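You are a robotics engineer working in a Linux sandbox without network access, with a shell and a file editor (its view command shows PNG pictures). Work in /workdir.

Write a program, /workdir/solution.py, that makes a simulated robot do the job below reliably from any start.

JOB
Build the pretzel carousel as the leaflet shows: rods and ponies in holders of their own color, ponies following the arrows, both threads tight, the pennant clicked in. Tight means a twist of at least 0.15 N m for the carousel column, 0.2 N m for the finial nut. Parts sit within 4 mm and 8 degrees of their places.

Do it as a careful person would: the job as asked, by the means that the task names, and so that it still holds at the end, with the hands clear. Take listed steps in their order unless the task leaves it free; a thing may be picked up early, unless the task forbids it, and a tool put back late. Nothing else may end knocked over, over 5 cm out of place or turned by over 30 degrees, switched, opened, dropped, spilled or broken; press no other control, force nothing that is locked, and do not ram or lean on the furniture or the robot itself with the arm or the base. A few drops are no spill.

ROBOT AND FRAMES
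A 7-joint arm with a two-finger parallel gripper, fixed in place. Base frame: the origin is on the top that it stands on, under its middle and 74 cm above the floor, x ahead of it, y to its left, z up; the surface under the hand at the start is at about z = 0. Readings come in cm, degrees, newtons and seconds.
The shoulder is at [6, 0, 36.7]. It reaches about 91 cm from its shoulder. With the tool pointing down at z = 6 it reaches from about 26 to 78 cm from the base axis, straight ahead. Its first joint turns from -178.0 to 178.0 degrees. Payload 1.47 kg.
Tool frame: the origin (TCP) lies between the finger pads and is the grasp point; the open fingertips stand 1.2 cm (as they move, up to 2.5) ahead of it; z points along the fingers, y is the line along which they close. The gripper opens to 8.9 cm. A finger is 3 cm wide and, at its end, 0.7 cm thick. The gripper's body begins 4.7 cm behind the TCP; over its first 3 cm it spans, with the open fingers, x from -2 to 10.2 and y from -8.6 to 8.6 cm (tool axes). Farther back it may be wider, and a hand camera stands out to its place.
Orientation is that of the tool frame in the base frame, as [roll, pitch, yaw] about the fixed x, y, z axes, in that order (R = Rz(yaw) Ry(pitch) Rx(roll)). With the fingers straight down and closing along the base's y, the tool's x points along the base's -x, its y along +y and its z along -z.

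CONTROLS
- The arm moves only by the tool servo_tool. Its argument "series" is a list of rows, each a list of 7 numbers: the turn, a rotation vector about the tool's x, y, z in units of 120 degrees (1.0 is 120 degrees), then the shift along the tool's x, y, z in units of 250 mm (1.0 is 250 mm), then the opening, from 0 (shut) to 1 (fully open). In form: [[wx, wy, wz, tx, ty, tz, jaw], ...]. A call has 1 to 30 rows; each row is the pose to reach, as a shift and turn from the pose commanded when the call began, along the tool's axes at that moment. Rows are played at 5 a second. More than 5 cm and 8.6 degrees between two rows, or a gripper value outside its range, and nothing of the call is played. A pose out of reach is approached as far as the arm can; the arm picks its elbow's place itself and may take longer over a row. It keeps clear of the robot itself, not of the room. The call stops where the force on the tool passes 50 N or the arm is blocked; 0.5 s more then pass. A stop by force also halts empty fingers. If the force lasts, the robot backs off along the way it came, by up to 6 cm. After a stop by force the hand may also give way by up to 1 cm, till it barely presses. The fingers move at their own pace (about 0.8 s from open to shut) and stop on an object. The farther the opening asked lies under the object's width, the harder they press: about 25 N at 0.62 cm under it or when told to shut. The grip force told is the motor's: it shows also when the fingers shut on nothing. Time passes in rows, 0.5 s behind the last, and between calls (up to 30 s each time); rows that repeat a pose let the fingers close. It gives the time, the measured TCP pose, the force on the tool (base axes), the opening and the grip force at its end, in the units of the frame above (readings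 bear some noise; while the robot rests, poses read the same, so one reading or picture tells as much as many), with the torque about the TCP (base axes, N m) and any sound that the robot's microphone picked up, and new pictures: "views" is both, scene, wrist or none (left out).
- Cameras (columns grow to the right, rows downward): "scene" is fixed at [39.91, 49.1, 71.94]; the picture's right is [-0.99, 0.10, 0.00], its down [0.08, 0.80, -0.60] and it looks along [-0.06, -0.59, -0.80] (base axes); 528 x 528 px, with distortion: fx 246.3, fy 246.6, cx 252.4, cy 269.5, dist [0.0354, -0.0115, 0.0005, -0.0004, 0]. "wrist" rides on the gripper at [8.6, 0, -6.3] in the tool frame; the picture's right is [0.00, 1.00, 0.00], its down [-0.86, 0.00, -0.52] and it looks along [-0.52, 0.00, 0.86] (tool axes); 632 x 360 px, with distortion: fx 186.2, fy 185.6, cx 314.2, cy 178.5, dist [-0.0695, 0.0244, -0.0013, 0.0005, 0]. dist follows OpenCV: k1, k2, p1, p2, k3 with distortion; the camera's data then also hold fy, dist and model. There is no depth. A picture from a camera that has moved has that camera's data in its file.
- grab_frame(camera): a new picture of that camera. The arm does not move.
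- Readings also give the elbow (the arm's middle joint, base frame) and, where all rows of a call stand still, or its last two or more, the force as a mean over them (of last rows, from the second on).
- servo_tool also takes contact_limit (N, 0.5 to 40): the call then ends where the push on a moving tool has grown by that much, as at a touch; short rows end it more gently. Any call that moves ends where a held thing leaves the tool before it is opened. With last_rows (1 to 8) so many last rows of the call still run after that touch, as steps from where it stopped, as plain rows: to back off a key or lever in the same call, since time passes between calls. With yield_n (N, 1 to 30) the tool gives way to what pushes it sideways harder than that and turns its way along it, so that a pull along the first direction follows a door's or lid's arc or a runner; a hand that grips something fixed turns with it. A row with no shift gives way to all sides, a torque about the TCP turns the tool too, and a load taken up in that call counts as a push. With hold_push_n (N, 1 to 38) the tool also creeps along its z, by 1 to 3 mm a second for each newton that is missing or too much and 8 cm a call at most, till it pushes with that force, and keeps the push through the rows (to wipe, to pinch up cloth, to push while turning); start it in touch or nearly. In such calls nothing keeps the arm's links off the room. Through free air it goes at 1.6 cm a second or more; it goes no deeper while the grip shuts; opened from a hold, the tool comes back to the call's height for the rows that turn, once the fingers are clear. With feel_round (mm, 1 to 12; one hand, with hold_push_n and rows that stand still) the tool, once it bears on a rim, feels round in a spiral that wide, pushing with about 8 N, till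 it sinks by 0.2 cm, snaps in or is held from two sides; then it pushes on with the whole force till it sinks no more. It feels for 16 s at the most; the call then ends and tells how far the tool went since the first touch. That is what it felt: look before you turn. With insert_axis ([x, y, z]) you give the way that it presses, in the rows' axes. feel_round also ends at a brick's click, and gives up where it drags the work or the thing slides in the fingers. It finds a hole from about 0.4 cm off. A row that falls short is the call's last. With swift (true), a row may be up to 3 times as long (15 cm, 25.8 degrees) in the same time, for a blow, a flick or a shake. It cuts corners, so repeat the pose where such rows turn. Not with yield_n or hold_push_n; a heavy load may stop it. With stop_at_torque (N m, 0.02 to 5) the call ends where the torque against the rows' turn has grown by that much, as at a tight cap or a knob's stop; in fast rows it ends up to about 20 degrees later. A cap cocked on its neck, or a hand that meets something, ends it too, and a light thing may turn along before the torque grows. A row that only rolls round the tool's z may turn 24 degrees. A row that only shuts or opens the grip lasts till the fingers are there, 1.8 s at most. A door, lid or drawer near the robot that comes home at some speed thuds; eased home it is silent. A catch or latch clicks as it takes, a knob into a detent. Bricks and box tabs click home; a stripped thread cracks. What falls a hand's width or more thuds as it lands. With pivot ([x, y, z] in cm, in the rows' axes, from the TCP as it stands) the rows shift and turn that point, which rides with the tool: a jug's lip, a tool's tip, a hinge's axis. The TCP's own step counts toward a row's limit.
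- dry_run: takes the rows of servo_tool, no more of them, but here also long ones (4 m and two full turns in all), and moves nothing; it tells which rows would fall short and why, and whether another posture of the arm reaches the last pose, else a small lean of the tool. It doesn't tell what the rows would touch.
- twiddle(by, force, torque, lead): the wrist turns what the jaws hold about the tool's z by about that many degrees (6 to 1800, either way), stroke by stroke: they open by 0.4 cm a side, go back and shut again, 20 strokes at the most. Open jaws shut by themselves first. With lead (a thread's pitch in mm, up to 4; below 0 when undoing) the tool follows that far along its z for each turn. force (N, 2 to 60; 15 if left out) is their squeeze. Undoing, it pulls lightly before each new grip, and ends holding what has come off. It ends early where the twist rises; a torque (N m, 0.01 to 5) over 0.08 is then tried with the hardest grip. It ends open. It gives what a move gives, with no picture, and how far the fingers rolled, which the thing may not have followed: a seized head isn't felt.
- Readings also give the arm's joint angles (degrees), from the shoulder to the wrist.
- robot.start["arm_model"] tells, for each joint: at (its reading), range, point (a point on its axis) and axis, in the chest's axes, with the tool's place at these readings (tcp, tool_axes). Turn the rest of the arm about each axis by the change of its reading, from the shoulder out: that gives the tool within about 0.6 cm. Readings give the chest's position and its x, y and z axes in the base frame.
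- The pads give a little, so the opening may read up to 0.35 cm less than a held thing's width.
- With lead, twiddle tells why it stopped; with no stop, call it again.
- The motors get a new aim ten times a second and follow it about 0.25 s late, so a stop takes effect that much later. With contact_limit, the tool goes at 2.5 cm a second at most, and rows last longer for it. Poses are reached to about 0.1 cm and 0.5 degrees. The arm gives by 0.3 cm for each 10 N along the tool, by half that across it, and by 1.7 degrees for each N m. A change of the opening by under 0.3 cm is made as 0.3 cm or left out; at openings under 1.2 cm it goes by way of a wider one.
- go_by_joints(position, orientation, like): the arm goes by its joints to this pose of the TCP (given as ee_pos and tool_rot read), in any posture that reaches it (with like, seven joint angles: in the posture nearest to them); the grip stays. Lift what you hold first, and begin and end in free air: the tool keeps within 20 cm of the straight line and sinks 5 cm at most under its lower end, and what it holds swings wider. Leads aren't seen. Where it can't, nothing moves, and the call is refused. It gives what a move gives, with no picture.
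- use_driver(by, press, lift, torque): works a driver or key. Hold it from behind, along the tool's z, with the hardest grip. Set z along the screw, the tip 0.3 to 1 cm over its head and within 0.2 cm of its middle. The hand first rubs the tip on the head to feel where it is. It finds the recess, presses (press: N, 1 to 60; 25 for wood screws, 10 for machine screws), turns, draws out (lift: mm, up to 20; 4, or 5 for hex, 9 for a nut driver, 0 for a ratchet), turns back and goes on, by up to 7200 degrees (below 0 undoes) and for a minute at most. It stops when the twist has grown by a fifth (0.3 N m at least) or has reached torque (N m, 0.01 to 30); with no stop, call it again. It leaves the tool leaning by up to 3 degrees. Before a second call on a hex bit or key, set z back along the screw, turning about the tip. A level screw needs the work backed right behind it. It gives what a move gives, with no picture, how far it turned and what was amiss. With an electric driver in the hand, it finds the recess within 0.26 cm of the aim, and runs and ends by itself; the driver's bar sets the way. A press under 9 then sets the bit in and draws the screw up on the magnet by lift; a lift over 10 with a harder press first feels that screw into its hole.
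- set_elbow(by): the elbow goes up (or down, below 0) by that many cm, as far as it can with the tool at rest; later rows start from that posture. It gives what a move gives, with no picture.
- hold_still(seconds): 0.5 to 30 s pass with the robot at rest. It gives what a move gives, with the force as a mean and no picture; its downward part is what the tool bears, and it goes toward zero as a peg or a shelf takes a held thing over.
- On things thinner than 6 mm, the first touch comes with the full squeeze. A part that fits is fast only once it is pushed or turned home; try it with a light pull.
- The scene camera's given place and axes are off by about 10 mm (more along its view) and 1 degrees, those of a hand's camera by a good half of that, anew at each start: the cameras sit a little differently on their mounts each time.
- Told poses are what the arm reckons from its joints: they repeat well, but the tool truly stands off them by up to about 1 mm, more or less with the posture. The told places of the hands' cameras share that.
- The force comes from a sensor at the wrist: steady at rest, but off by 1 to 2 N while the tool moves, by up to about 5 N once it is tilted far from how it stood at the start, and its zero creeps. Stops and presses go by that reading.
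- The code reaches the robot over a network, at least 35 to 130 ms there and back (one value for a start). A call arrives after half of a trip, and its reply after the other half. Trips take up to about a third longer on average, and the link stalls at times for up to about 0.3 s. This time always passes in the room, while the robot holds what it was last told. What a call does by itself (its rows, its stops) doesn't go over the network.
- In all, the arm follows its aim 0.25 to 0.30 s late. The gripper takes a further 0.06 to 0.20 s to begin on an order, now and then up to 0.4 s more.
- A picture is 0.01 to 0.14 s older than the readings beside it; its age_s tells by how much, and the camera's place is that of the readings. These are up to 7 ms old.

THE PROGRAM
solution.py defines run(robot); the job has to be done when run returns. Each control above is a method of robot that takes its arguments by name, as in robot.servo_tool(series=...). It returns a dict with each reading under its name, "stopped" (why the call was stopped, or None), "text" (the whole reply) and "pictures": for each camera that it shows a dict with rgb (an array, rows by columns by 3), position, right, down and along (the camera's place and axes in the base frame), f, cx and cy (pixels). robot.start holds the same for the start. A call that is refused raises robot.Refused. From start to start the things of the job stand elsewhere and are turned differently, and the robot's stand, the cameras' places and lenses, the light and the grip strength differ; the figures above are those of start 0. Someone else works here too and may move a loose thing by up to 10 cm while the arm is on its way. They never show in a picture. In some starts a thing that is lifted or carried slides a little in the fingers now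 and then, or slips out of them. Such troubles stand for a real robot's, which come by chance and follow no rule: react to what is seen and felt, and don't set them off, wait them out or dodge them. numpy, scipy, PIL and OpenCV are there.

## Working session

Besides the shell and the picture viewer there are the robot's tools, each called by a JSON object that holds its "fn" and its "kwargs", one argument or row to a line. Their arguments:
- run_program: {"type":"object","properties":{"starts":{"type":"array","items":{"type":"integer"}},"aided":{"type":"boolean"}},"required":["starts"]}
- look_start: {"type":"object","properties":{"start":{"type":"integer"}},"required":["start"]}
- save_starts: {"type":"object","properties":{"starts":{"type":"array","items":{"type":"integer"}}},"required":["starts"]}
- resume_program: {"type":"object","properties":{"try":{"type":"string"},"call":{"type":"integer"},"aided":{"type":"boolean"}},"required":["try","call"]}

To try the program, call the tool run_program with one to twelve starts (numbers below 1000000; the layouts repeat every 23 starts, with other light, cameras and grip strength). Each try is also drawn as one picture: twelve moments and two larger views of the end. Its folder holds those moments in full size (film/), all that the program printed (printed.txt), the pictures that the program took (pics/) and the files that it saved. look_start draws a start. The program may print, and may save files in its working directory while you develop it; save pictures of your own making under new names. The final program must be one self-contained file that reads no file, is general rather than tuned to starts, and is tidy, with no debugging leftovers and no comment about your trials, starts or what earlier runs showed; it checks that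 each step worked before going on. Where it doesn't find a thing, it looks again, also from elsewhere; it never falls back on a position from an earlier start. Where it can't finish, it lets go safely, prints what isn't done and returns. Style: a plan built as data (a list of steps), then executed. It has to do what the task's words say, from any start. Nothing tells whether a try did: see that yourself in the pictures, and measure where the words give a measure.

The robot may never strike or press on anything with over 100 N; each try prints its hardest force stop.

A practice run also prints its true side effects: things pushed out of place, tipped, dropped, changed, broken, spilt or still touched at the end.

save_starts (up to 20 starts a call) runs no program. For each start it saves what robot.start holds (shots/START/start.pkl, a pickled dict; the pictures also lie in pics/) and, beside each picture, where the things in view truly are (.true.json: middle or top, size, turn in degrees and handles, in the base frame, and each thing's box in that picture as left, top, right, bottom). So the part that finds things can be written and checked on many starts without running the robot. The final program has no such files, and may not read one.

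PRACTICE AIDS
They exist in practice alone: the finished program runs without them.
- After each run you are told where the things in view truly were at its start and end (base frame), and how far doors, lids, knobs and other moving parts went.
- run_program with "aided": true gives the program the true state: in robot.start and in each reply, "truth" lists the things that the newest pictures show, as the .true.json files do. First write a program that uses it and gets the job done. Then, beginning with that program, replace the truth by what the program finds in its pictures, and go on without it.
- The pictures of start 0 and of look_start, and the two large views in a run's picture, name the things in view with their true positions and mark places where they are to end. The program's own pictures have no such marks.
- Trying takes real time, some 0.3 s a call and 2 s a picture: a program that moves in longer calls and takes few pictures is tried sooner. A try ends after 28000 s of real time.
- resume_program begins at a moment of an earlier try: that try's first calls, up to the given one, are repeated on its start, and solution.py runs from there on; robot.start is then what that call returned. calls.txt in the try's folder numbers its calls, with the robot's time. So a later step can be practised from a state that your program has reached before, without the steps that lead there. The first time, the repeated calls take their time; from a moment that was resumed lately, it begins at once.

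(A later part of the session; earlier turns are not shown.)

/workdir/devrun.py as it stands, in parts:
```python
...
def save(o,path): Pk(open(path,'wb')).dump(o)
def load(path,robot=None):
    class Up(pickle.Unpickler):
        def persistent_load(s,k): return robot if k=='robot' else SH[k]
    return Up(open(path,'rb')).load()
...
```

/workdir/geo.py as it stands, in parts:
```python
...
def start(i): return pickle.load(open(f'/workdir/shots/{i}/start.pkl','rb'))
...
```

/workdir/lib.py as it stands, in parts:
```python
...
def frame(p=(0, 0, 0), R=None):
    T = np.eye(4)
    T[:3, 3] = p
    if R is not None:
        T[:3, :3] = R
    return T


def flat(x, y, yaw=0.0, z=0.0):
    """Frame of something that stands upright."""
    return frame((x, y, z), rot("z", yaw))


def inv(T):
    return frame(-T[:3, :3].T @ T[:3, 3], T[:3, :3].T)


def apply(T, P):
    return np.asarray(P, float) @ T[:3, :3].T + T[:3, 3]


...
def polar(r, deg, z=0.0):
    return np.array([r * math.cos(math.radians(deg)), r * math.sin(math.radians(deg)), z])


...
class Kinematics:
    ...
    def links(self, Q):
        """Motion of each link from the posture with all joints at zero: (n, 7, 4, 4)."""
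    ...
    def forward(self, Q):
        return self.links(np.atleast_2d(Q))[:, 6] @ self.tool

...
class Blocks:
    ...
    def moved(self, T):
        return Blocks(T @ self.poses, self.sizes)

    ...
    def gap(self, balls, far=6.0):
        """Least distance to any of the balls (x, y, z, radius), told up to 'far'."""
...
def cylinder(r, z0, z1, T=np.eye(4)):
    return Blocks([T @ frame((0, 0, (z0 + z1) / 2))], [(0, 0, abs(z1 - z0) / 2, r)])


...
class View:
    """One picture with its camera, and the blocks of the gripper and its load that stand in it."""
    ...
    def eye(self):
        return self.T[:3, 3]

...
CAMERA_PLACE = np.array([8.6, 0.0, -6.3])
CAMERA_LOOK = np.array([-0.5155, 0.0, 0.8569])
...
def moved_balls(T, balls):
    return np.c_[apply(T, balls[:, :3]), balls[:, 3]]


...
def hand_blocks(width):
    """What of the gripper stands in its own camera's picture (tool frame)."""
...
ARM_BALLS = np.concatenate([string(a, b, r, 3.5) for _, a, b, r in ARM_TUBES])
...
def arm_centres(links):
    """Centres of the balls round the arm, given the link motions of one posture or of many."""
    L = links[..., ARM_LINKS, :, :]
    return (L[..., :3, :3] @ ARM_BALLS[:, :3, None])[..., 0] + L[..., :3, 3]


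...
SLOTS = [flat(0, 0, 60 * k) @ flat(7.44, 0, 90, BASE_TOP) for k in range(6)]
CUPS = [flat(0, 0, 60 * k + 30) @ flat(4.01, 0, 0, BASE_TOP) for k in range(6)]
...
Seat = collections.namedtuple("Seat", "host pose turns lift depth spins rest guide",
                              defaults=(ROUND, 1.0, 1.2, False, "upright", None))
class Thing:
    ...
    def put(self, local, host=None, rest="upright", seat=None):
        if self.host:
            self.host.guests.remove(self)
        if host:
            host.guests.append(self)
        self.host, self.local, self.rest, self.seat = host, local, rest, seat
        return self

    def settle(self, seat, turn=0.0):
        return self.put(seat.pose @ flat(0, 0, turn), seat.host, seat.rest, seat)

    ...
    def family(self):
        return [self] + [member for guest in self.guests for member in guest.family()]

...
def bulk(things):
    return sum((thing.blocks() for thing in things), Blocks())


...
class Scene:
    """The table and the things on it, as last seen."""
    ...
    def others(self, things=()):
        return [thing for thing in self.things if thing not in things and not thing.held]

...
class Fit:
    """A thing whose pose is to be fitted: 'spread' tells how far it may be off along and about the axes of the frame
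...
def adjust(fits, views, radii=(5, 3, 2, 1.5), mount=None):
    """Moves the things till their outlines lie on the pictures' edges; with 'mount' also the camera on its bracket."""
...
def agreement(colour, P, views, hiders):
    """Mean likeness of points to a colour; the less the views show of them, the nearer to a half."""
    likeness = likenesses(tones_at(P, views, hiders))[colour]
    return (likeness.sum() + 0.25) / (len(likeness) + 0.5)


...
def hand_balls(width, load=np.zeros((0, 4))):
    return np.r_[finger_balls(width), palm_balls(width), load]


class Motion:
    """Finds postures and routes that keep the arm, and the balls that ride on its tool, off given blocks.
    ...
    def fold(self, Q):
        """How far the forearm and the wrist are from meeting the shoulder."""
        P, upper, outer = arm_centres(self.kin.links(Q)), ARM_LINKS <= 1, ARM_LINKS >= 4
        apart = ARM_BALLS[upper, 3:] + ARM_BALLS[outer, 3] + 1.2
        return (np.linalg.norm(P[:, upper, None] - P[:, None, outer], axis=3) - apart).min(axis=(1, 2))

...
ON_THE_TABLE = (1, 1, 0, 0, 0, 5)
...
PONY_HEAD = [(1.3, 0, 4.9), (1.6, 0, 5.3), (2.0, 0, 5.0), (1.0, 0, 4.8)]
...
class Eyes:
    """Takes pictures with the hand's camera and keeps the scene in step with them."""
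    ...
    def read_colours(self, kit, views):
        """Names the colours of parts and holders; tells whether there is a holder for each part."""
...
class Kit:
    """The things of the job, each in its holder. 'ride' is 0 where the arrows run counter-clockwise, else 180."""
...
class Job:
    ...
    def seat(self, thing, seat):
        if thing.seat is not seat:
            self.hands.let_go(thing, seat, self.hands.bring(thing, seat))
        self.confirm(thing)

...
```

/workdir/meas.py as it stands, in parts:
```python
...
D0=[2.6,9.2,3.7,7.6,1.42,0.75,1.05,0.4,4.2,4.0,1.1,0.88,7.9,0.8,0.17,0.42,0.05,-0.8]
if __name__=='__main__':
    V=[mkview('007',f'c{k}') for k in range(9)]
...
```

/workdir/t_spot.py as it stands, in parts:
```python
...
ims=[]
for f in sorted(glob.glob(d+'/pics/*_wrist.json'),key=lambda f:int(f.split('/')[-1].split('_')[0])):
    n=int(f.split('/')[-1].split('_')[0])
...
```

View /workdir/v/a.png

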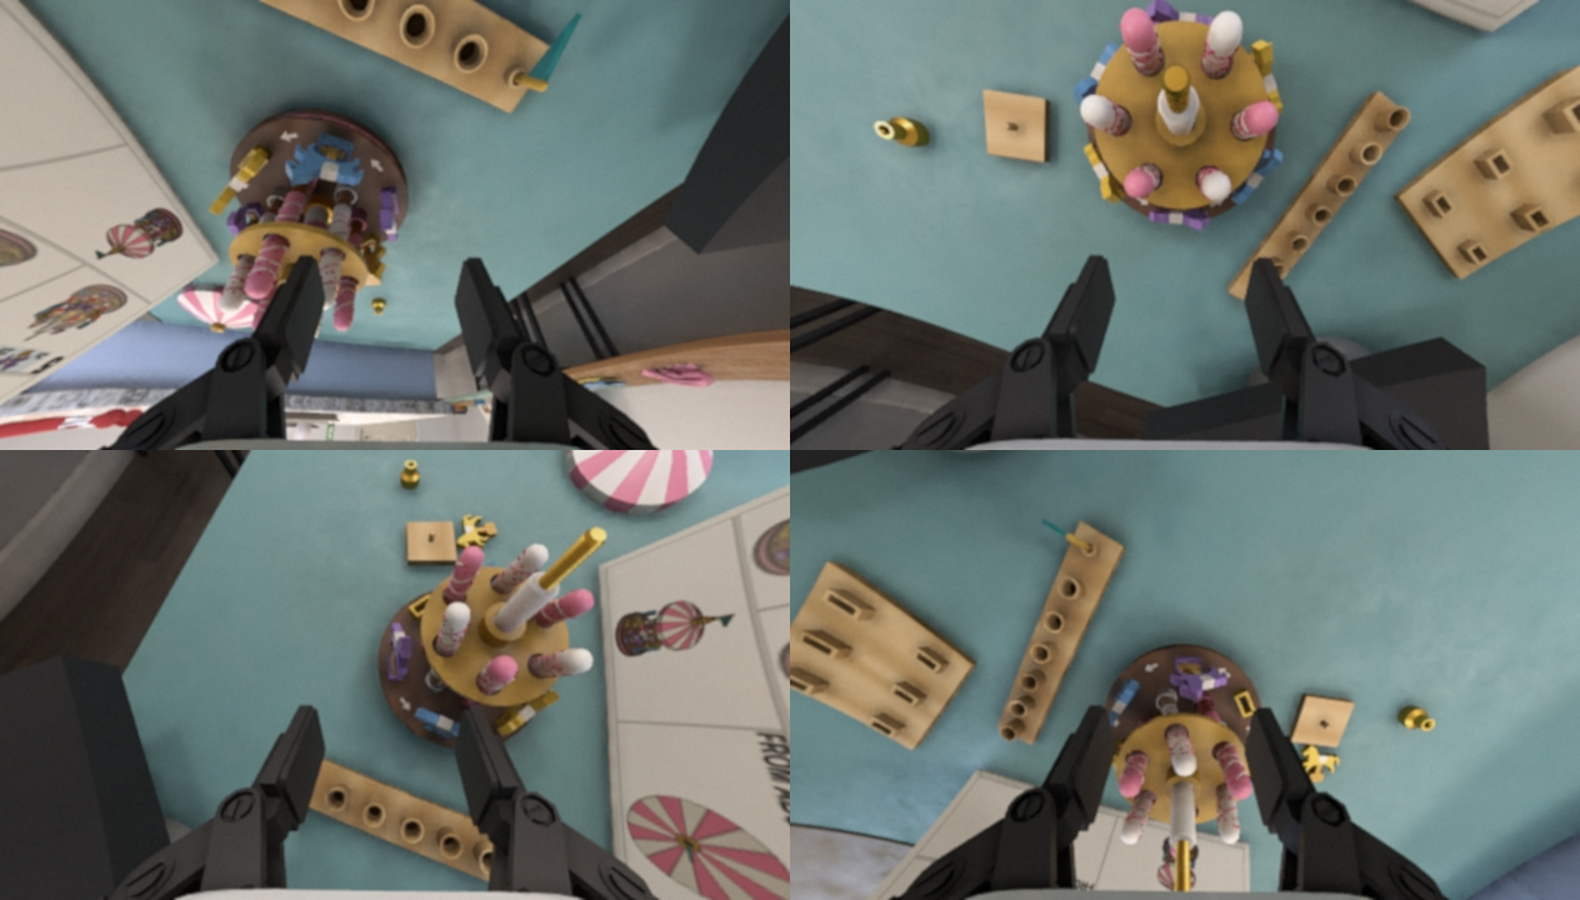

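```bash
cd /workdir && cat > t_gap.py <<'E'
from lib import *
import pickle,glob
s,_=pickle.load(open('runs/057_start1036/probe.pkl','rb'))
st=pickle.load(open(sorted(glob.glob('runs/051_*/start.pkl'))[0],'rb'))
m=Motion(s if 'arm_model' in s else st)
col=cylinder(0.45,0,21.2,flat(42.9,6.9))
rods=sum((cylinder(0.6,0,15.3,flat(*(np.array([42.9,6.9])+polar(4,9+60*k)[:2]))) for k in range(1,6)),cylinder(0.6,0,15.3,flat(46.8,7.5)))
Q=[[18.2,-22.7,3.0,169.2,-22.1,23.7,60.7],[-9.7, 6.6, -39.9, 149.6, -107.0, -45.6, 38.6],[-16.2, 21.1, -29.4, 162.1, -101.7, -54.8, -3.7],[34.2, 25.6, -30.5, 117.4, -157.1, -56.6, 9.5]]
for a,b in zip(Q,Q[1:]):
    print()
    for q in np.linspace(a,b,17):
        T=m.kin.forward(q)[0]; B=moved_balls(T,hand_balls(6.4)); arm=np.c_[arm_centres(m.kin.links(q[None])[0]),ARM_BALLS[:,3]]
        print(np.round(T[:3,3],1),'col %.1f rods %.1f arm %.1f fold %.1f'%(col.gap(B),rods.gap(B),col.gap(arm),m.fold(q[None])[0]))
E
python3 t_gap.py; grep -n "COLUMN = " -A6 src/f_shapes*; cat runs/052_start1036/calls.txt | sed -n 494,503p; sed -n 494,503p runs/057_start1036/calls.txt
```

```text
[35.2  9.6 18.6] col 5.3 rods 3.1 arm 6.0 fold 4.9
[37.6  9.  19.2] col 4.4 rods 2.4 arm 6.0 fold 5.3
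[39.7  8.2 19.9] col 2.7 rods 2.3 arm 6.0 fold 5.6
[41.6  7.3 20.5] col 2.5 rods 2.8 arm 6.0 fold 5.8
[43.3  6.3 21.1] col 2.3 rods 3.3 arm 6.0 fold 6.1
[44.7  5.3 21.7] col 1.5 rods 4.1 arm 6.0 fold 6.3
[45.9  4.1 22.1] col 1.6 rods 4.7 arm 6.0 fold 6.6
[46.8  2.9 22.5] col 2.2 rods 5.1 arm 6.0 fold 6.8
[47.3  1.6 22.8] col 3.1 rods 5.6 arm 6.0 fold 7.1
[47.6  0.4 23. ] col 3.7 rods 5.6 arm 6.0 fold 7.3
[47.5 -0.9 23.2] col 4.3 rods 5.7 arm 6.0 fold 7.6
[47.1 -2.2 23.2] col 5.1 rods 5.9 arm 6.0 fold 7.8
[46.4 -3.5 23.1] col 6.0 rods 6.0 arm 6.0 fold 8.1
[45.4 -4.7 23. ] col 6.0 rods 6.0 arm 6.0 fold 8.3
[44.1 -5.9 22.9] col 6.0 rods 6.0 arm 6.0 fold 8.6
[42.4 -7.  22.7] col 6.0 rods 6.0 arm 6.0 fold 8.8
[40.4 -8.  22.6] col 6.0 rods 6.0 arm 6.0 fold 9.0

[40.4 -8.  22.6] col 6.0 rods 6.0 arm 6.0 fold 9.0
[40.  -7.2 22. ] col 6.0 rods 6.0 arm 6.0 fold 8.9
[39.5 -6.5 21.5] col 6.0 rods 6.0 arm 6.0 fold 8.7
[39.1 -5.8 20.9] col 6.0 rods 6.0 arm 6.0 fold 8.5
[38.6 -5.  20.4] col 6.0 rods 6.0 arm 6.0 fold 8.3
[38.1 -4.3 19.9] col 6.0 rods 6.0 arm 6.0 fold 8.1
[37.6 -3.6 19.5] col 6.0 rods 5.9 arm 6.0 fold 8.0
[37.1 -2.9 19. ] col 6.0 rods 5.9 arm 6.0 fold 7.8
[36.6 -2.1 18.6] col 6.0 rods 5.6 arm 6.0 fold 7.6
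[36.  -1.4 18.3] col 6.0 rods 5.3 arm 6.0 fold 7.4
[35.5 -0.7 17.9] col 6.0 rods 4.6 arm 6.0 fold 7.2
[35.   0.  17.6] col 6.0 rods 4.0 arm 6.0 fold 7.1
[34.5  0.7 17.3] col 6.0 rods 3.6 arm 6.0 fold 6.9
[33.9  1.4 17.1] col 6.0 rods 3.4 arm 6.0 fold 6.7
[33.4  2.1 16.9] col 6.0 rods 3.4 arm 6.0 fold 6.5
[32.9  2.8 16.7] col 6.0 rods 3.3 arm 6.0 fold 6.3
[32.4  3.5 16.5] col 6.0 rods 3.0 arm 6.0 fold 6.1

[32.4  3.5 16.5] col 6.0 rods 3.0 arm 6.0 fold 6.1
[32.3  4.3 16.6] col 6.0 rods 2.3 arm 6.0 fold 6.8
[32.2  5.  16.6] col 6.0 rods 2.1 arm 6.0 fold 7.5
[32.1  5.6 16.7] col 5.8 rods 2.2 arm 6.0 fold 8.2
[31.9  6.2 16.7] col 5.3 rods 2.0 arm 6.0 fold 8.9
[31.8  6.7 16.7] col 4.3 rods 2.1 arm 6.0 fold 9.6
[31.7  7.  16.7] col 3.4 rods 2.4 arm 6.0 fold 10.3
[31.7  7.3 16.7] col 2.8 rods 2.8 arm 6.0 fold 10.9
[31.7  7.5 16.8] col 2.5 rods 3.1 arm 6.0 fold 11.5
[31.8  7.7 16.8] col 2.7 rods 3.4 arm 6.0 fold 12.2
[32.1  7.8 16.9] col 3.2 rods 3.5 arm 6.0 fold 12.8
[32.5  7.9 17. ] col 3.6 rods 3.7 arm 6.0 fold 13.4
[33.   8.  17.2] col 3.3 rods 3.5 arm 6.0 fold 14.0
[33.7  8.2 17.4] col 2.6 rods 3.2 arm 6.0 fold 14.5
[34.5  8.4 17.7] col 2.5 rods 2.9 arm 6.0 fold 15.1
[35.4  8.7 18.1] col 3.0 rods 2.6 arm 6.0 fold 15.6
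[36.5  9.2 18.6] col 3.5 rods 2.5 arm 6.0 fold 16.1
107:COLUMN = Shape(
108-    [Lathe([(0, 0), (1.47, 0), (1.47, 1.6), (1.12, 1.6), (1.12, 7.8), (0.8, 7.8), (0.8, 14), (0.39, 14),
109-            (0.39, 17.1), (0, 17.1)])],
110-    stack((1.47, 0, 1.6), (1.12, 1.6, 7.8), (0.8, 7.8, 14), (0.39, 14, 17.1)),
111-    [("brass", [(0, y, 0.8) for y in (-0.8, 0, 0.8)]), ("candy", [(0, y, z) for y in (-0.6, 0.6) for z in (2.5, 4, 5.5, 7)]),
112-     ("white", on_axis(9, 10.5, 12, 13.3))],
113-    turns=ROUND,
494 1103.3 s go_by_joints
495 1103.5 s grab_frame
496 1107.7 s go_by_joints
497 1109.3 s go_by_joints
498 1109.4 s grab_frame
499 1112.7 s go_by_joints
500 1114.4 s go_by_joints
501 1114.5 s grab_frame
502 1117.0 s go_by_joints
503 1117.1 s grab_frame
494 1103.3 s go_by_joints
495 1103.5 s grab_frame
496 1107.7 s go_by_joints
497 1109.3 s go_by_joints
498 1109.4 s grab_frame
499 1109.9 s go_by_joints
500 1111.6 s go_by_joints
501 1111.7 s grab_frame
502 1114.2 s go_by_joints
503 1115.3 s hold_still
```

```bash
cd /workdir && cat src/g_fit* src/c_view*
```

```text
# ---------------------------------------------------------------- things and where they sit

# A place for a thing: 'turns' are the yaws that fit as well, 'lift' is how far above it the thing is free,
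# 'depth' how far it goes in below the last rim that could hold it up, 'spins' whether the hand turns round there,
# 'guide' a loose plate that it passes on the way in.
Seat = collections.namedtuple("Seat", "host pose turns lift depth spins rest guide",
                              defaults=(ROUND, 1.0, 1.2, False, "upright", None))


class Thing:
    """Something on the table. Its pose is kept relative to its host, so it follows whatever it stands in.
    It is 'fast' once it is screwed or clicked to its host."""

    def __init__(self, name, shape, colour=None, berths=()):
        self.name, self.shape, self.colour, self.berths = name, shape, colour, berths
        self.host, self.local, self.seat, self.guests, self.marks = None, np.eye(4), None, [], []
        self.rest, self.fast = next(iter(shape.rests)), False

    def __str__(self):
        return f"{self.colour} {self.name}" if self.colour else self.name

    @property
    def T(self):
        return self.host.T @ self.local if self.host else self.local

    @property
    def held(self):
        return self.host.held if isinstance(self.host, Thing) else self.host is not None

    def put(self, local, host=None, rest="upright", seat=None):
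        if self.host:
            self.host.guests.remove(self)
        if host:
            host.guests.append(self)
        self.host, self.local, self.rest, self.seat = host, local, rest, seat
        return self

    def settle(self, seat, turn=0.0):
        return self.put(seat.pose @ flat(0, 0, turn), seat.host, seat.rest, seat)

    def lay(self, T, seats=()):
        """Takes a pose in which the thing was seen: in one of the seats, or else loose and named by its nearest rest."""
        for seat in seats:
            D = inv(seat_pose(seat)) @ T
            if norm(D[:2, 3]) < 0.45 and -1 < D[2, 3] < 0.45 and D[2, 2] > math.cos(math.radians(10)):
                aligned = seat.turns is ROUND or any(abs(wrap(yaw_of(D) - turn)) < 6 for turn in seat.turns)
                return self.put(inv(seat.host.T) @ T, seat.host, seat.rest, seat if aligned else seat._replace())
        spun = [T @ flat(0, 0, turn) for turn in (range(360) if self.shape.turns is ROUND else (0,))]
        rests = self.shape.rests
        name, T = max(itertools.product(rests, spun), key=lambda way: rests[way[0]].pose[2, :3] @ way[1][2, :3])
        on_top, lift = T[2, 3] > rests[name].pose[2, 3] + 0.3, OUT_OF_GUIDE if self.shape is ROD and T[2, 2] > 0.85 else 3.0
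        return self.put(T, None, name, Seat(None, T, lift=lift) if on_top else None)

    def grips(self):
        """The grips for the way it lies; none where it lies askew."""
        pose, grips = self.shape.rests[self.rest]
        return grips if pose[2, :3] @ self.T[2, :3] > math.cos(math.radians(10)) else []

    def painted(self, spots):
        """Coloured spots of its shape as (colour, points in the base frame)."""
        return [(self.colour if colour == "own" else colour, apply(self.T, P)) for colour, P in spots]

    def root(self):
        return self.host.root() if isinstance(self.host, Thing) else self

    def family(self):
        return [self] + [member for guest in self.guests for member in guest.family()]

    def blocks(self):
        return self.shape.blocks.moved(self.T)


def bulk(things):
    return sum((thing.blocks() for thing in things), Blocks())


@contextlib.contextmanager
def in_thought(things):
    """Lets things be moved in the scene, and puts them back afterwards."""
    before = [(thing.local, thing.host, thing.rest, thing.seat) for thing in things]
    try:
        yield
    finally:
        for thing, state in zip(things, before):
            thing.put(*state)


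def seat_pose(seat, turn=0.0):
    return (seat.host.T if seat.host else np.eye(4)) @ seat.pose @ flat(0, 0, turn)


class Scene:
    """The table and the things on it, as last seen."""

    def __init__(self):
        self.table, self.things, self.explored = None, [], False

    def others(self, things=()):
        return [thing for thing in self.things if thing not in things and not thing.held]

    def vacant(self, seats, thing):
        """Those of the seats that are free for a thing."""
        return [seat for seat in seats if not any(norm((other.T - seat_pose(seat))[:3, 3]) < 1
                                                  for other in self.others([thing, seat.host]))]

    def roomy(self, thing):
        """Whether a thing lies well away from all else."""
        return (self.table.room + bulk(self.others(thing.family()))).gap(moved_balls(thing.T, thing.shape.balls)) > 5

    def obstacles(self, without=()):
        return self.table.room + self.table.top + (bulk(self.others(without)) if self.explored else self.table.unexplored)

    def spots(self, thing, shoulder, rest="upright", apart=8):
        """Seats on the bare table: first those that are roomy, well off its edges and at a handy distance from the arm."""
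        P = apply(self.table.T, grid(*(np.arange(-h, h, 2.0) for h in self.table.half)).reshape(-1, 3))
        balls = moved_balls(thing.shape.rests[rest].pose, thing.shape.balls)
        middle = (balls.min(axis=0) + balls.max(axis=0))[:2] / 2
        size = (np.linalg.norm(balls[:, :2] - middle, axis=1) + balls[:, 3]).max()
        blocks = self.table.room + bulk(self.others(thing.family()))
        foot, waist, head = (blocks.nearest(P + z * UP) for z in (1, 8, 20))
        foot, verge = np.minimum(foot, waist) - size, self.table.inset(P) - size
        cost = (((np.linalg.norm((P - shoulder)[:, :2], axis=1) - 44) / 12) ** 2 + 4 * np.maximum(0, 1 - head / 26)
                + 1.5 * np.maximum(0, 1 - foot / 8) + 4 * np.maximum(0, 1 - verge / 22)
                + np.linalg.norm(P - thing.T[:3, 3], axis=1) / 50)
        cost[(foot < 1.5) | (verge < 3)] = np.inf
        while np.isfinite(cost.min()):
            p = P[np.argmin(cost)]
            cost[np.linalg.norm(P - p, axis=1) < apart] = np.inf
            if rest == "upright":
                yield Seat(None, flat(*p[:2], yaw_of(thing.T)))
                continue
            for yaw in heading(p - shoulder) + np.array([70, -70]):
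                yield Seat(None, flat(*p[:2], yaw) @ flat(*-middle) @ thing.shape.rests[rest].pose, (0,), rest=rest)


# ---------------------------------------------------------------- fitting outlines to pictures

def seen_outline(things, view, hiders):
    """Points on the things' outlines that the view should show, their pixels and the outline's normals there."""
    rows = []
    for thing in things:
        for solid in thing.shape.solids:
            W = thing.T @ solid.T
            r = solid.outline(apply(inv(W), view.eye))
            rows.append(np.c_[apply(W, r[:, :3]), r[:, 3:6] @ W[:3, :3].T, r[:, 6:] @ W[:3, :3].T])
    rows = np.concatenate(rows)
    rows = rows[view.inside(view.project(rows[:, :3]), 5)]
    for blocks, grow in ((bulk(things), -0.06), (hiders, 0.1), (view.gripper if things[0].held else view.hand, 0.15)):
        rows = rows[~blocks.hides(view.eye, rows[:, :3], grow)]
    P, along = rows[:, :3], rows[:, 3:6] / np.linalg.norm(rows[:, 3:6], axis=1, keepdims=True)
    uv = view.project(P)
    tangent = view.project(P + 0.01 * along) - uv
    normal = tangent[:, ::-1] * (-1, 1) / (np.linalg.norm(tangent, axis=1, keepdims=True) + 1e-12)
    outward = ((view.project(P + 0.01 * rows[:, 6:]) - uv) * normal).sum(axis=1, keepdims=True)
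    return P, uv, normal * np.sign(outward)


def edge_offsets(view, uv, normal, radius):
    """Pixels along each normal to the nearest clear edge, or nan. A wide search heeds only where the table begins."""
    steps = np.arange(-radius - 1, radius + 1.01, 0.25)
    line = sample(view.likeness("table") if radius > 6 else view.smooth, uv[:, None] + normal[:, None] * steps[:, None])
    change, steps = line[:, 8:] - line[:, :-8], steps[4:-4]
    contrast = 50 * change if radius > 6 else np.linalg.norm(change, axis=2)
    peaks = np.zeros(contrast.shape, bool)
    peaks[:, 2:-2] = (contrast[:, 2:-2] >= contrast[:, 1:-3]) & (contrast[:, 2:-2] > contrast[:, 3:-1])
    k = np.clip(np.argmax(peaks * contrast * np.exp(-0.5 * (steps / radius) ** 2), axis=1), 2, len(steps) - 3)
    i = np.arange(len(k))
    a, b, c = contrast[i, k - 2], contrast[i, k], contrast[i, k + 2]
    offset = steps[k] + 0.5 * np.clip(0.5 * (a - c) / np.minimum(a - 2 * b + c, -1e-6), -1, 1)
    return np.where(peaks[i, k] & (b > 14), offset, np.nan)


class Fit:
    """A thing whose pose is to be fitted: 'spread' tells how far it may be off along and about the axes of the frame
    'about', and 'focus' is a point near which the outline counts most."""

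    def __init__(self, thing, scene, spread, about=None, focus=None):
        self.thing, self.spread, self.focus = thing, np.maximum(spread, 1e-4), focus
        self.members = [member for member in thing.family() if norm((member.T - thing.T)[:2, 3]) < 0.5]
        self.hiders = STAND + bulk(scene.others(self.members))
        self.about, self.before = frame(thing.T[:3, 3]) if about is None else about, thing.T
        self.count, self.match = 0, 0.0

    def weights(self, P):
        return np.ones(len(P)) if self.focus is None else 0.3 + 3 * np.exp(-((P - self.focus) ** 2).sum(axis=1) / 12)

    def set(self, x):
        T = self.about @ twist(x) @ inv(self.about) @ self.before
        self.thing.local = inv(self.thing.host.T) @ T if self.thing.host else T


def slopes(T, P, pull):
    """Change of the pixel offsets with a shift (cm) and a turn (degrees) in the frame T."""
    pull = pull @ T[:3, :3]
    return np.c_[pull, np.cross(apply(inv(T), P), pull) * math.pi / 180]


def adjust(fits, views, radii=(5, 3, 2, 1.5), mount=None):
    """Moves the things till their outlines lie on the pictures' edges; with 'mount' also the camera on its bracket."""
    spread = np.concatenate([fit.spread for fit in fits] + [np.full(6, 1e-4 if mount is None else 0.7)])
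    x = np.zeros(len(spread))
    for radius in radii:
        A, b, heed, owner = [], [], [], []
        for (k, fit), view in itertools.product(enumerate(fits), views):
            P, uv, normal = seen_outline(fit.members, view, fit.hiders)
            pull = np.stack([((view.project(P + 0.01 * e) - uv) * normal).sum(axis=1) * 100 for e in np.eye(3)], axis=1)
            J = np.zeros((len(P), len(x)))
            J[:, 6 * k:6 * k + 6], J[:, -6:] = slopes(fit.about @ twist(x[6 * k:6 * k + 6]), P, pull), -slopes(view.T, P, pull)
            A.append(J)
            b.append(edge_offsets(view, uv, normal, radius))
            heed.append(fit.weights(P))
            owner.append(np.full(len(P), k))
        A, b, heed, owner = map(np.concatenate, (A, b, heed, owner))
        found, b, step = np.isfinite(b), np.nan_to_num(b), np.zeros(len(x))
        for scale in np.maximum(0.35, 0.6 * radius * 0.7 ** np.arange(10)):
            weight = 2 * heed * found / (1 + ((b - A @ step) / scale / 1.5) ** 2) ** 2
            step = np.linalg.solve((A.T * weight) @ A + np.diag(spread ** -2), (A.T * weight) @ b - x / spread ** 2)
        close = found & (np.abs(b - A @ step) < 0.8)
        x += step
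        for k, fit in enumerate(fits):
            fit.set(x[6 * k:6 * k + 6])
            fit.count = int((owner == k).sum())
            fit.match = close[owner == k].sum() / max(fit.count, 1)
        for view in views if mount is not None else ():
            view.T = view.told @ mount @ twist(x[-6:])
    return None if mount is None else mount @ twist(x[-6:])


# ---------------------------------------------------------------- pictures

ROD_COLOURS = ("pink", "white")
PONY_COLOURS = ("blue", "yellow", "purple")

# Relative to the table top: the two ends of a stretch in (greenness, blueness), and bounds of lightness.
COLOURS = {"table": ((0.0, 0.02), (-0.015, -0.05), -9, 9),
           "white": ((-0.11, -0.08), (-0.16, -0.21), -0.15, 9),
           "pink": ((-0.27, -0.2), (-0.48, -0.33), -0.5, 9),
           "brown": ((-0.15, -0.25), (-0.17, -0.47), -9, -0.25),
           "wood": ((-0.05, -0.3), (-0.05, -0.43), -0.7, 9),
           "brass": ((0.02, -0.43), (0.32, -0.85), -9, 9),
           "yellow": ((0.14, -0.56), (0.32, -0.85), -9, 9),
           "blue": ((-0.11, 0.04), (-0.07, 0.2), -9, 9),
           "purple": ((-0.3, -0.08), (-0.48, -0.04), -9, 9),
           "green": ((0.12, 0.03), (0.45, 0.35), -9, 9),
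           "dark": ((-0.13, -0.1), (-0.15, -0.15), -9, -0.7)}
MIXED = {"candy": ROD_COLOURS, "paint": PONY_COLOURS + ("brass",), "baked": ("brown", "wood")}


def likenesses(tone):
    """From 0 to 1 for each named colour: how well tones, taken relative to the table's, agree with it."""
    apart = {}
    for colour, (a, b, darkest, lightest) in COLOURS.items():
        d, stretch = tone[..., :2] - np.float32(a), np.float32(b) - np.float32(a)
        d -= np.clip(d @ stretch / (stretch @ stretch), 0, 1)[..., None] * stretch
        beyond = np.maximum(0, np.maximum(darkest - tone[..., 2], tone[..., 2] - lightest))
        apart[colour] = (d[..., 0] ** 2 + d[..., 1] ** 2) / 0.045 ** 2 + (beyond / 0.12) ** 2
    nearest = np.min(list(apart.values()), axis=0)
    likeness = {colour: np.exp(0.44 * nearest - 0.5 * d) for colour, d in apart.items()}
    return likeness | {name: np.max([likeness[c] for c in colours], axis=0) for name, colours in MIXED.items()}


def tones(rgb):
    """Greenness, blueness and lightness, as logarithms."""
    r, g, b = np.moveaxis(np.log(rgb + 4), -1, 0)
    return np.stack([g - (r + b) / 2, (b - r) / 2, (r + g + b) / 3], axis=-1)


def is_teal(tone):
    return (tone[..., 0] > 0.06) & (tone[..., 0] < 0.25) & (tone[..., 1] > 0) & (tone[..., 1] < 0.3)


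class View:
    """One picture with its camera, and the blocks of the gripper and its load that stand in it."""

    def __init__(self, picture, mount=np.eye(4), gripper=Blocks(), load=Blocks(), teal_before=(0.13, 0.11, 4.85)):
        self.rgb = np.asarray(picture["rgb"])
        u, _, vt = np.linalg.svd(np.array([picture["right"], picture["down"], picture["along"]], float).T)
        self.told = frame(picture["position"], u @ vt)
        self.T = self.told @ mount
        self.focal = np.array([picture["f"], picture.get("fy", picture["f"])], float)
        self.centre = np.array([picture["cx"], picture["cy"]], float)
        self.dist = np.array(picture.get("dist", np.zeros(5)), float)
        self.gripper, self.hand = gripper, gripper + load
        self.smooth = cv2.GaussianBlur(np.float32(self.rgb), (0, 0), 0.6)
        tone = tones(self.smooth)
        teal = is_teal(tone)
        self.teal = np.median(tone[teal], axis=0) if teal.mean() > 0.05 else teal_before
        self.tone = (tone - self.teal).astype(np.float32)

    @property
    def eye(self):
        return self.T[:3, 3]

    def colours(self):
        return {colour: np.uint8(255 * likeness) for colour, likeness in likenesses(self.tone).items()}

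    def likeness(self, colour):
        return self.colours[colour] / np.float32(255)

    def project(self, P, T=None):
        """Pixels of the points; far outside the picture for what lies behind or beside the camera."""
        q = apply(inv(self.T if T is None else T), P)
        depth = np.maximum(q[..., 2], 1e-3)
        x, y = np.clip(q[..., 0] / depth, -2.4, 2.4), np.clip(q[..., 1] / depth, -1.6, 1.6)
        k1, k2, p1, p2, k3 = self.dist[:5]
        r2 = x * x + y * y
        gain = 1 + r2 * (k1 + r2 * (k2 + r2 * k3))
        uv = np.stack([x * gain + 2 * p1 * x * y + p2 * (r2 + 2 * x * x),
                       y * gain + p1 * (r2 + 2 * y * y) + 2 * p2 * x * y], axis=-1) * self.focal + self.centre
        return np.where(((q[..., 2] > 1e-3) & (np.abs(x) < 2.4) & (np.abs(y) < 1.6))[..., None], uv, -1e3)

    def inside(self, uv, border=3):
        rows, columns = self.rgb.shape[:2]
        return ((uv >= border) & (uv < np.array([columns, rows]) - 1 - border)).all(axis=-1)

    def rays(self, uv):
        camera = np.array([[self.focal[0], 0, self.centre[0]], [0, self.focal[1], self.centre[1]], [0, 0, 1]])
        n = cv2.undistortPointsIter(np.asarray(uv, float).reshape(-1, 1, 2), camera, self.dist, None, None,
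                                    (cv2.TERM_CRITERIA_COUNT, 20, 0)).reshape(-1, 2)
        return np.c_[n, np.ones(len(n))] @ self.T[:3, :3].T


def sample(image, uv):
    """Values of an image at the pixels uv (any shape), interpolated."""
    flat_uv = uv.reshape(-1, 2).astype(np.float32)
    n = len(flat_uv)
    padded = np.zeros((n // 1000 + 1, 1000, 2), np.float32)
    padded.reshape(-1, 2)[:n] = flat_uv
    out = cv2.remap(image, padded, None, cv2.INTER_LINEAR, borderMode=cv2.BORDER_REPLICATE)
    return out.reshape((-1,) + image.shape[2:])[:n].reshape(uv.shape[:-1] + image.shape[2:])
```

```bash
cd /workdir && cat src/p_kit*; grep -n "class Thing" -A150 src/f_shapes* | head -220
```

```text
# ---------------------------------------------------------------- the kit and the plan

@dataclasses.dataclass
class Step:
    """Steps of one stage may be taken in any order; 'skill' is the method of Job that carries the step out."""
    stage: int
    skill: str
    thing: Thing
    seat: Seat = None
    done: bool = False
    tries: int = 0
    put_off: int = 0

    def __str__(self):
        return f"{self.skill.replace('_', ' ')} the {self.thing}"


class Kit:
    """The things of the job, each in its holder. 'ride' is 0 where the arrows run counter-clockwise, else 180."""

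    def __init__(self):
        self.base, self.column, self.guide = Thing("base", BASE), Thing("column", COLUMN), Thing("rod guide", GUIDE)
        self.canopy, self.nut = Thing("canopy", CANOPY), Thing("finial nut", NUT)
        self.rack, self.tray = Thing("rod rack", RACK), Thing("pony tray", TRAY)
        self.leaflet, self.peg_block = Thing("leaflet", LEAFLET), Thing("peg block", PEG_BLOCK)
        sockets = [Seat(self.rack, T, ROUND, 2.6, 1.8) for T in SOCKETS]
        stalls = [Seat(self.tray, T, (0, 180), 1.6, 0.95) for T in STALLS]
        perches = [Seat(self.rack, T @ flat(0, -2 * side) @ PONY.rests[name].pose, (0,), 1.0, 3.0, rest=name)
                   for T in PERCHES for name, side in FLANKS.items()]
        self.rods = [Thing("rod", ROD, "candy", sockets).settle(seat) for seat in sockets]
        self.ponies = [Thing("pony", PONY, "paint", stalls + perches).settle(seat) for seat in stalls]
        socket = Seat(self.rack, PENNANT_SOCKET, ROUND, 1.8, 1.0)
        self.pennant = Thing("pennant", PENNANT, None, [socket]).settle(socket)
        self.loose = [self.base, self.leaflet, self.canopy, self.rack, self.tray, self.guide, self.peg_block,
                      self.column, self.nut]
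        self.ride = 0


def make_plan(kit, shoulder):
    """The leaflet's steps. Rods and ponies go to holders of their own colour, those at a handy distance first."""
    def on_column(height, lift, depth, turns=ROUND, spins=False):
        return Seat(kit.base, flat(0, 0, 0, height), turns, lift, depth, spins)

    def matched(parts, holders):
        for part in sorted(parts, key=lambda part: awkwardness(part.T, shoulder)):
            yield part, holders.pop([colour for colour, _ in holders].index(part.colour))[1]

    colours = [colour for colour, _ in kit.base.marks]
    cups = [(colour, Seat(kit.base, T, ROUND, OUT_OF_GUIDE, 1.6, guide=kit.guide)) for colour, T in zip(colours[:6], CUPS)]
    slots = [(colour, Seat(kit.base, T, (kit.ride,), 2.0, 1.1)) for colour, T in zip(colours[6:], SLOTS)]
    return [Step(1, "make_room_round", kit.base),
            Step(2, "screw_on", kit.column, on_column(3.1, 1.8, 0.8, spins=True)),
            Step(3, "seat", kit.guide, on_column(10.4, 10.3, 1.2, GUIDE.turns)),
            *(Step(4, "seat", rod, seat) for rod, seat in matched(kit.rods, cups)),
            *(Step(5, "seat", pony, seat) for pony, seat in matched(kit.ponies, slots)),
            Step(6, "look_over", kit.base),
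            Step(7, "seat", kit.canopy, on_column(13.0, 7.7, 1.2)),
            Step(8, "screw_on", kit.nut, on_column(19.65, 1.0, 0.8, spins=True)),
            Step(9, "click_in", kit.pennant, on_column(20.6, 1.8, 0.9))]
```

```bash
cd /workdir && grep -n "^PONY = " -B14 -A16 src/f_shapes*; grep -n "^SLOTS\|^CUPS\|^BASE = " -A3 src/f_shapes*; grep -n "def agreement" -A14 src/*; cat t_edge.py; cat runs/052_start1040/printed.txt | tail -9
```

```text
152-                + pinches((0, 0, 1.9), 5.3, (90, 270), (-45, -38, 12, 15, 18, 30, 38), cost=2.0, short=0.6)
153-                + pinches((0, 0, 1.9), 5.3, (90, 270), (12,), cost=3.0, short=1.2))
154-
155-
156-def lying_pony(side):
157-    """The rest on one of its flanks. From the table it is taken straight from above; the slanting grips with which
158-    it can be stood up reach past it, so they serve only on a perch."""
159-    pose = on_its_flank(0.4, side)
160-    straight = rest(pinches((0, side * 3.45, 0.12), 5.3, (90, 270), (-5, 0, 5))
161-                    + pinches((0, side * -0.3, 0.12), 2.0, (90, 270), (0,), cost=1.0), pose).grips
162-    slanting = NOSE_TO_TAIL + pinches((0, 0, 1.9), 5.3, (90, 270), (-60, -52, 52, 60))
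163-    return Rest(pose, [grip for grip in straight + slanting if (pose @ grip.pose)[2, 2] < -0.45])
164-
165-
166:PONY = Shape(
167-    [Prism(PONY_PROFILE, -0.4, 0.4, EDGEWISE, faces=(1, -1))]
168-    + [Prism(SADDLE, 0.4 * face, 0.4 * face, EDGEWISE, faces=(face,)) for face in (1, -1)],
169-    box(-1.0, 1.0, -0.35, 0.35, 0, 1.4) + box(-0.32, 0.32, -0.35, 0.35, 1.4, 2.85) + box(-2.6, 2.6, -0.4, 0.4, 2.85, 4.2)
170-    + box(0.8, 2.3, -0.4, 0.4, 4.2, 5.6) + cylinder(0.2, 4.2, 6.0),
171-    [("own", [(-1.4, 0, 3.6), (0.8, 0, 3.5), (1.25, 0, 4.2), (1.5, 0, 5.1)])],
172-    rests={"upright": rest(NOSE_TO_TAIL + pinches((-0.2, 0, 2.9), 0.8, (0, 180), cost=1.5)),
173-           **{name: lying_pony(side) for name, side in FLANKS.items()}},
174-    squeeze=0.45,
175-    body=[("own", [(-2.35, 0, 3.7), (-1.4, 0, 3.6), (0.8, 0, 3.5), (1.25, 0, 4.2), (1.5, 0, 5.2), (2.3, 0, 4.75),
176-                   (-1.95, 0, 2.1), (1.6, 0, 2.1)]), ("brass", [(0, 0, 2.2), (-0.65, 0, 0.5), (0.65, 0, 0.5)])],
177-    rough=snatches([(2.65, 0, 4.7), (-2.65, 0, 3.4), (2.6, 0, 2.3)], (0, 0, 3.5), 5.3, rot("z", 90), ROUND)
178-    + snatches([(-0.8, 0, 3.6), (0.4, 0, 4.2), (0.4, 0, 3.0)], (0, 0, 3.6), 0.8, np.eye(3), ROUND)
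179-    + edge_snatches(PONY_PROFILE))
180-
181-CANOPY = Shape(
182-    [Lathe([(9.1, 0), (9.2, 0), (9.2, 1.6), (4.8, 3.9), (1.28, 4.6), (1.28, 5.8), (0.45, 5.8), (0.45, 4.6)], pitch=0.4)],
87:SLOTS = [flat(0, 0, 60 * k) @ flat(7.44, 0, 90, BASE_TOP) for k in range(6)]
88:CUPS = [flat(0, 0, 60 * k + 30) @ flat(4.01, 0, 0, BASE_TOP) for k in range(6)]
89-ARROWS = [flat(0, 0, 60 * k + 30) @ flat(7.85, 0, 90, BASE_TOP) for k in range(6)]
90-POCKET = rectangle(1.05, 0.39)[::-1]
91-SLOT_RIM = [(x, y, 1.2) for x in (-0.9, 0, 0.9) for y in (-0.55, 0.55)]
--
94:BASE = Shape(
95-    [Lathe([(9.2, 0), (9.2, BASE_TOP), (0, BASE_TOP)], pitch=0.8)]
96-    + [Prism(outline, 0, 1.2, T) for T in SLOTS for outline in (rectangle(1.41, 0.75), POCKET)]
97-    + [Lathe([(1.075, 0), (1.075, 1.62), (0.8, 1.62), (0.55, 0)], T) for T in CUPS],
src/h_search.py:28:def agreement(colour, P, views, hiders):
src/h_search.py-29-    """Mean likeness of points to a colour; the less the views show of them, the nearer to a half."""
src/h_search.py-30-    likeness = likenesses(tones_at(P, views, hiders))[colour]
src/h_search.py-31-    return (likeness.sum() + 0.25) / (len(likeness) + 0.5)
src/h_search.py-32-
src/h_search.py-33-
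src/h_search.py-34-def clear_of(hiders, view):
src/h_search.py-35-    """A picture that is 1 where the view shows neither the hand nor the hiders."""
src/h_search.py-36-    rows, columns = view.rgb.shape[:2]
src/h_search.py-37-    rays = view.rays(grid(np.arange(2, columns, 4), np.arange(2, rows, 4))[..., :2])
src/h_search.py-38-    ends = view.eye + rays * (view.eye[2] / np.maximum(-rays[:, 2:], 0.2))
src/h_search.py-39-    hidden = (view.hand + hiders).hides(view.eye, ends, 0.4).reshape(-1, len(range(2, rows, 4))).T
src/h_search.py-40-    return cv2.resize(1 - hidden.astype(np.float32), (columns, rows))
src/h_search.py-41-
src/h_search.py-42-
import sys,glob,time; sys.path.insert(0,'/workdir')
import devrun
from lib import *
seen=set(); part=int(sys.argv[1])
for d in sorted(glob.glob('runs/04[12]_start*'),key=lambda d:int(d.split('start')[1])%23):
    lay=int(d.split('start')[1])%23
    if lay in seen or lay%2!=part: continue
    seen.add(lay)
    j=devrun.load(sorted(glob.glob(d+'/job*.pkl'))[0]); k=j.kit; tb=j.scene.table; t0=time.time()
    j.motion.caution=1.3; site=j.planner.better_site(k.base,[s for s in j.plan if s.seat]); j.motion.caution=1.0
    b0=tb.inset(k.base.T[:3,3])
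    if site: k.base.settle(site,site.turns[0])
    t1=time.time()
    m=j.planner.next_move(k.column,j.plan[1].seat,j.arm.joints)
    toil=j.planner.toil([s for s in j.plan if s.seat])
    if m:
        a,b=m.stances; r=j.motion.route(a.posture,b.posture,hand_balls(2.2,moved_balls(inv(m.grip.pose),COLUMN.balls)),j.scene.obstacles([k.column]))
        Q=np.concatenate([j.motion.swing(p,q) for p,q in zip([a.posture]+r,r)]) if r else np.array([a.posture]); P=j.motion.kin.forward(Q)[:,:3,3]
    print(lay,'half',tb.half.round(0),'base %.0f'%b0,'-> %.0f %s'%(tb.inset(k.base.T[:3,3]),k.base.T[:2,3].round(0)) if site else '','| column %.0f'%tb.inset(k.column.T[:3,3]),
      m and ('direct' if m.seat.host else 'stop %.0f'%tb.inset(m.seat.pose[:3,3]))+' cost %.1f way min %.0f zmax %.0f'%(m.cost,tb.inset(P).min(),P[:,2].max()),'toil %.1f'%toil,'%.0fs'%(t1-t0),flush=True)
done: seat the yellow pony
done: seat the yellow pony
done: seat the blue pony
done: seat the blue pony
done: look over the base
done: seat the purple pony
done: seat the canopy
done: screw on the finial nut
done: click in the pennant
```

```bash
cd /workdir && cat > t_lo.py <<'E'
# rebuilds the scene at the look-over of finished tries from their pictures -> lo/<try>.pkl
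import sys,glob,json,os,pickle
import numpy as np
from PIL import Image
import devrun
from lib import *
os.makedirs('lo',exist_ok=True)
def pics(d):
    fs=sorted(glob.glob(d+'/pics/*_wrist.json'),key=lambda f:int(f.split('/')[-1].split('_')[0]))
    ps=[json.load(open(f)) for f in fs]; A=np.array([np.array(p['position'])+28*np.array(p['along']) for p in ps])
    for n in (4,3):
      for i in range(40,len(fs)-n):
        if np.ptp(A[i:i+n],axis=0).max()<1.5 and abs(A[i:i+n,2].mean()-6)<0.6:
            for k in range(i,i+n): ps[k]['rgb']=np.array(Image.open(fs[k][:-4]+'png').convert('RGB'))
            return ps[i:i+n],A[i:i+n].mean(0)
    return None,None
def view(p):
    v=View(p); C=frame(CAMERA_PLACE,np.array([[0,1,0],np.cross(CAMERA_LOOK,[0,1,0]),CAMERA_LOOK]).T)
    v.gripper=v.hand=hand_blocks(6.4).moved(v.T@inv(C)); return v
if __name__=='__main__':
  for d in sys.argv[1:]:
    ps,B=pics(d)
    if not ps: print(d,'none'); continue
    views=[view(p) for p in ps]; kit=Kit(); sc=Scene(); b=kit.base
    for t,z in((kit.column,2.6),(kit.guide,10.4)): t.put(flat(0,0,0,z),b)
    for t,T in zip(kit.rods+kit.ponies,CUPS+SLOTS): t.settle(Seat(b,T))
    sc.things=b.family(); res=[]
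    for yaw in range(0,60,6):
        b.put(flat(*B[:2],yaw)); f=Fit(b,sc,ON_THE_TABLE); adjust([f],views,(5,3,2,1.5)); res.append((f.match,b.T))
    b.put(max(res,key=first)[1]); f=Fit(b,sc,ON_THE_TABLE); mount=adjust([f],views,(5,3,2,1.5,1.5),np.eye(4))
    e=Eyes.__new__(Eyes); e.scene=sc; e.read_colours(kit,views)
    sc_=[]
    for ride in (0,180):
        for t in kit.ponies: t.settle(t.seat,ride)
        sc_.append(sum(agreement(t.colour,apply(t.T,PONY_HEAD),views,bulk(sc.others([t]))) for t in kit.ponies))
    for t in kit.ponies: t.settle(t.seat._replace(turns=(180*int(np.argmax(sc_)),)),180*int(np.argmax(sc_)))
    devrun.save((kit,sc,ps,mount),'lo/%s.pkl'%d.split('/')[-1]); print(d,len(ps),'base %.2f'%f.match,np.round(sc_,1),flush=True)
E
ls -d runs/044_* runs/046_* runs/052_* runs/051_* runs/050_* | xargs -P2 -n 6 python3 t_lo.py 2>&1 | sort | cut -c6- | paste - -
```

```text
044_start1012 none	044_start1013 none
044_start1014 none	044_start1015 none
044_start1016 none	044_start1017 none
044_start1018 none	044_start1019 none
044_start1020 none	044_start1021 none
044_start1022 none	044_start1023 none
046_start1024 none	046_start1025 none
046_start1026 none	046_start1027 none
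046_start1028 none	046_start1029 none
046_start1030 none	046_start1031 none
046_start1032 none	046_start1033 none
046_start1034 none	050_start1012 none
050_start1014 none	050_start1016 none
050_start1019 none	050_start1022 none
050_start1031 none	051_start2300 4 base 0.39 [1.7 0.8]
051_start2302 4 base 0.37 [4.5 1.9]	051_start2306 4 base 0.84 [5.8 3.5]
051_start2312 4 base 0.78 [5.6 3.7]	051_start2313 4 base 0.86 [5.7 3.4]
051_start2314 4 base 0.83 [5.6 3.2]	051_start2317 4 base 0.83 [5.7 3.9]
051_start2318 none	051_start2319 4 base 0.78 [5.7 3.2]
051_start2322 4 base 0.81 [5.7 3.7]	052_start1035 4 base 0.79 [5.7 3.4]
052_start1036 4 base 0.42 [4.7 1.8]	052_start1037 4 base 0.36 [2.3 1.8]
052_start1038 4 base 0.84 [5.4 3.7]	052_start1039 4 base 0.33 [3.3 1.7]
052_start1040 4 base 0.82 [5.8 3.7]	052_start1041 4 base 0.81 [5.8 3.5]
052_start1042 4 base 0.71 [5.7 3.6]	052_start1043 4 base 0.83 [5.7 4. ]
052_start1044 4 base 0.80 [5.6 4. ]	052_start1045 4 base 0.61 [5.7 3.4]
052_start1046 4 base 0.83 [5.4 3.7]	
```

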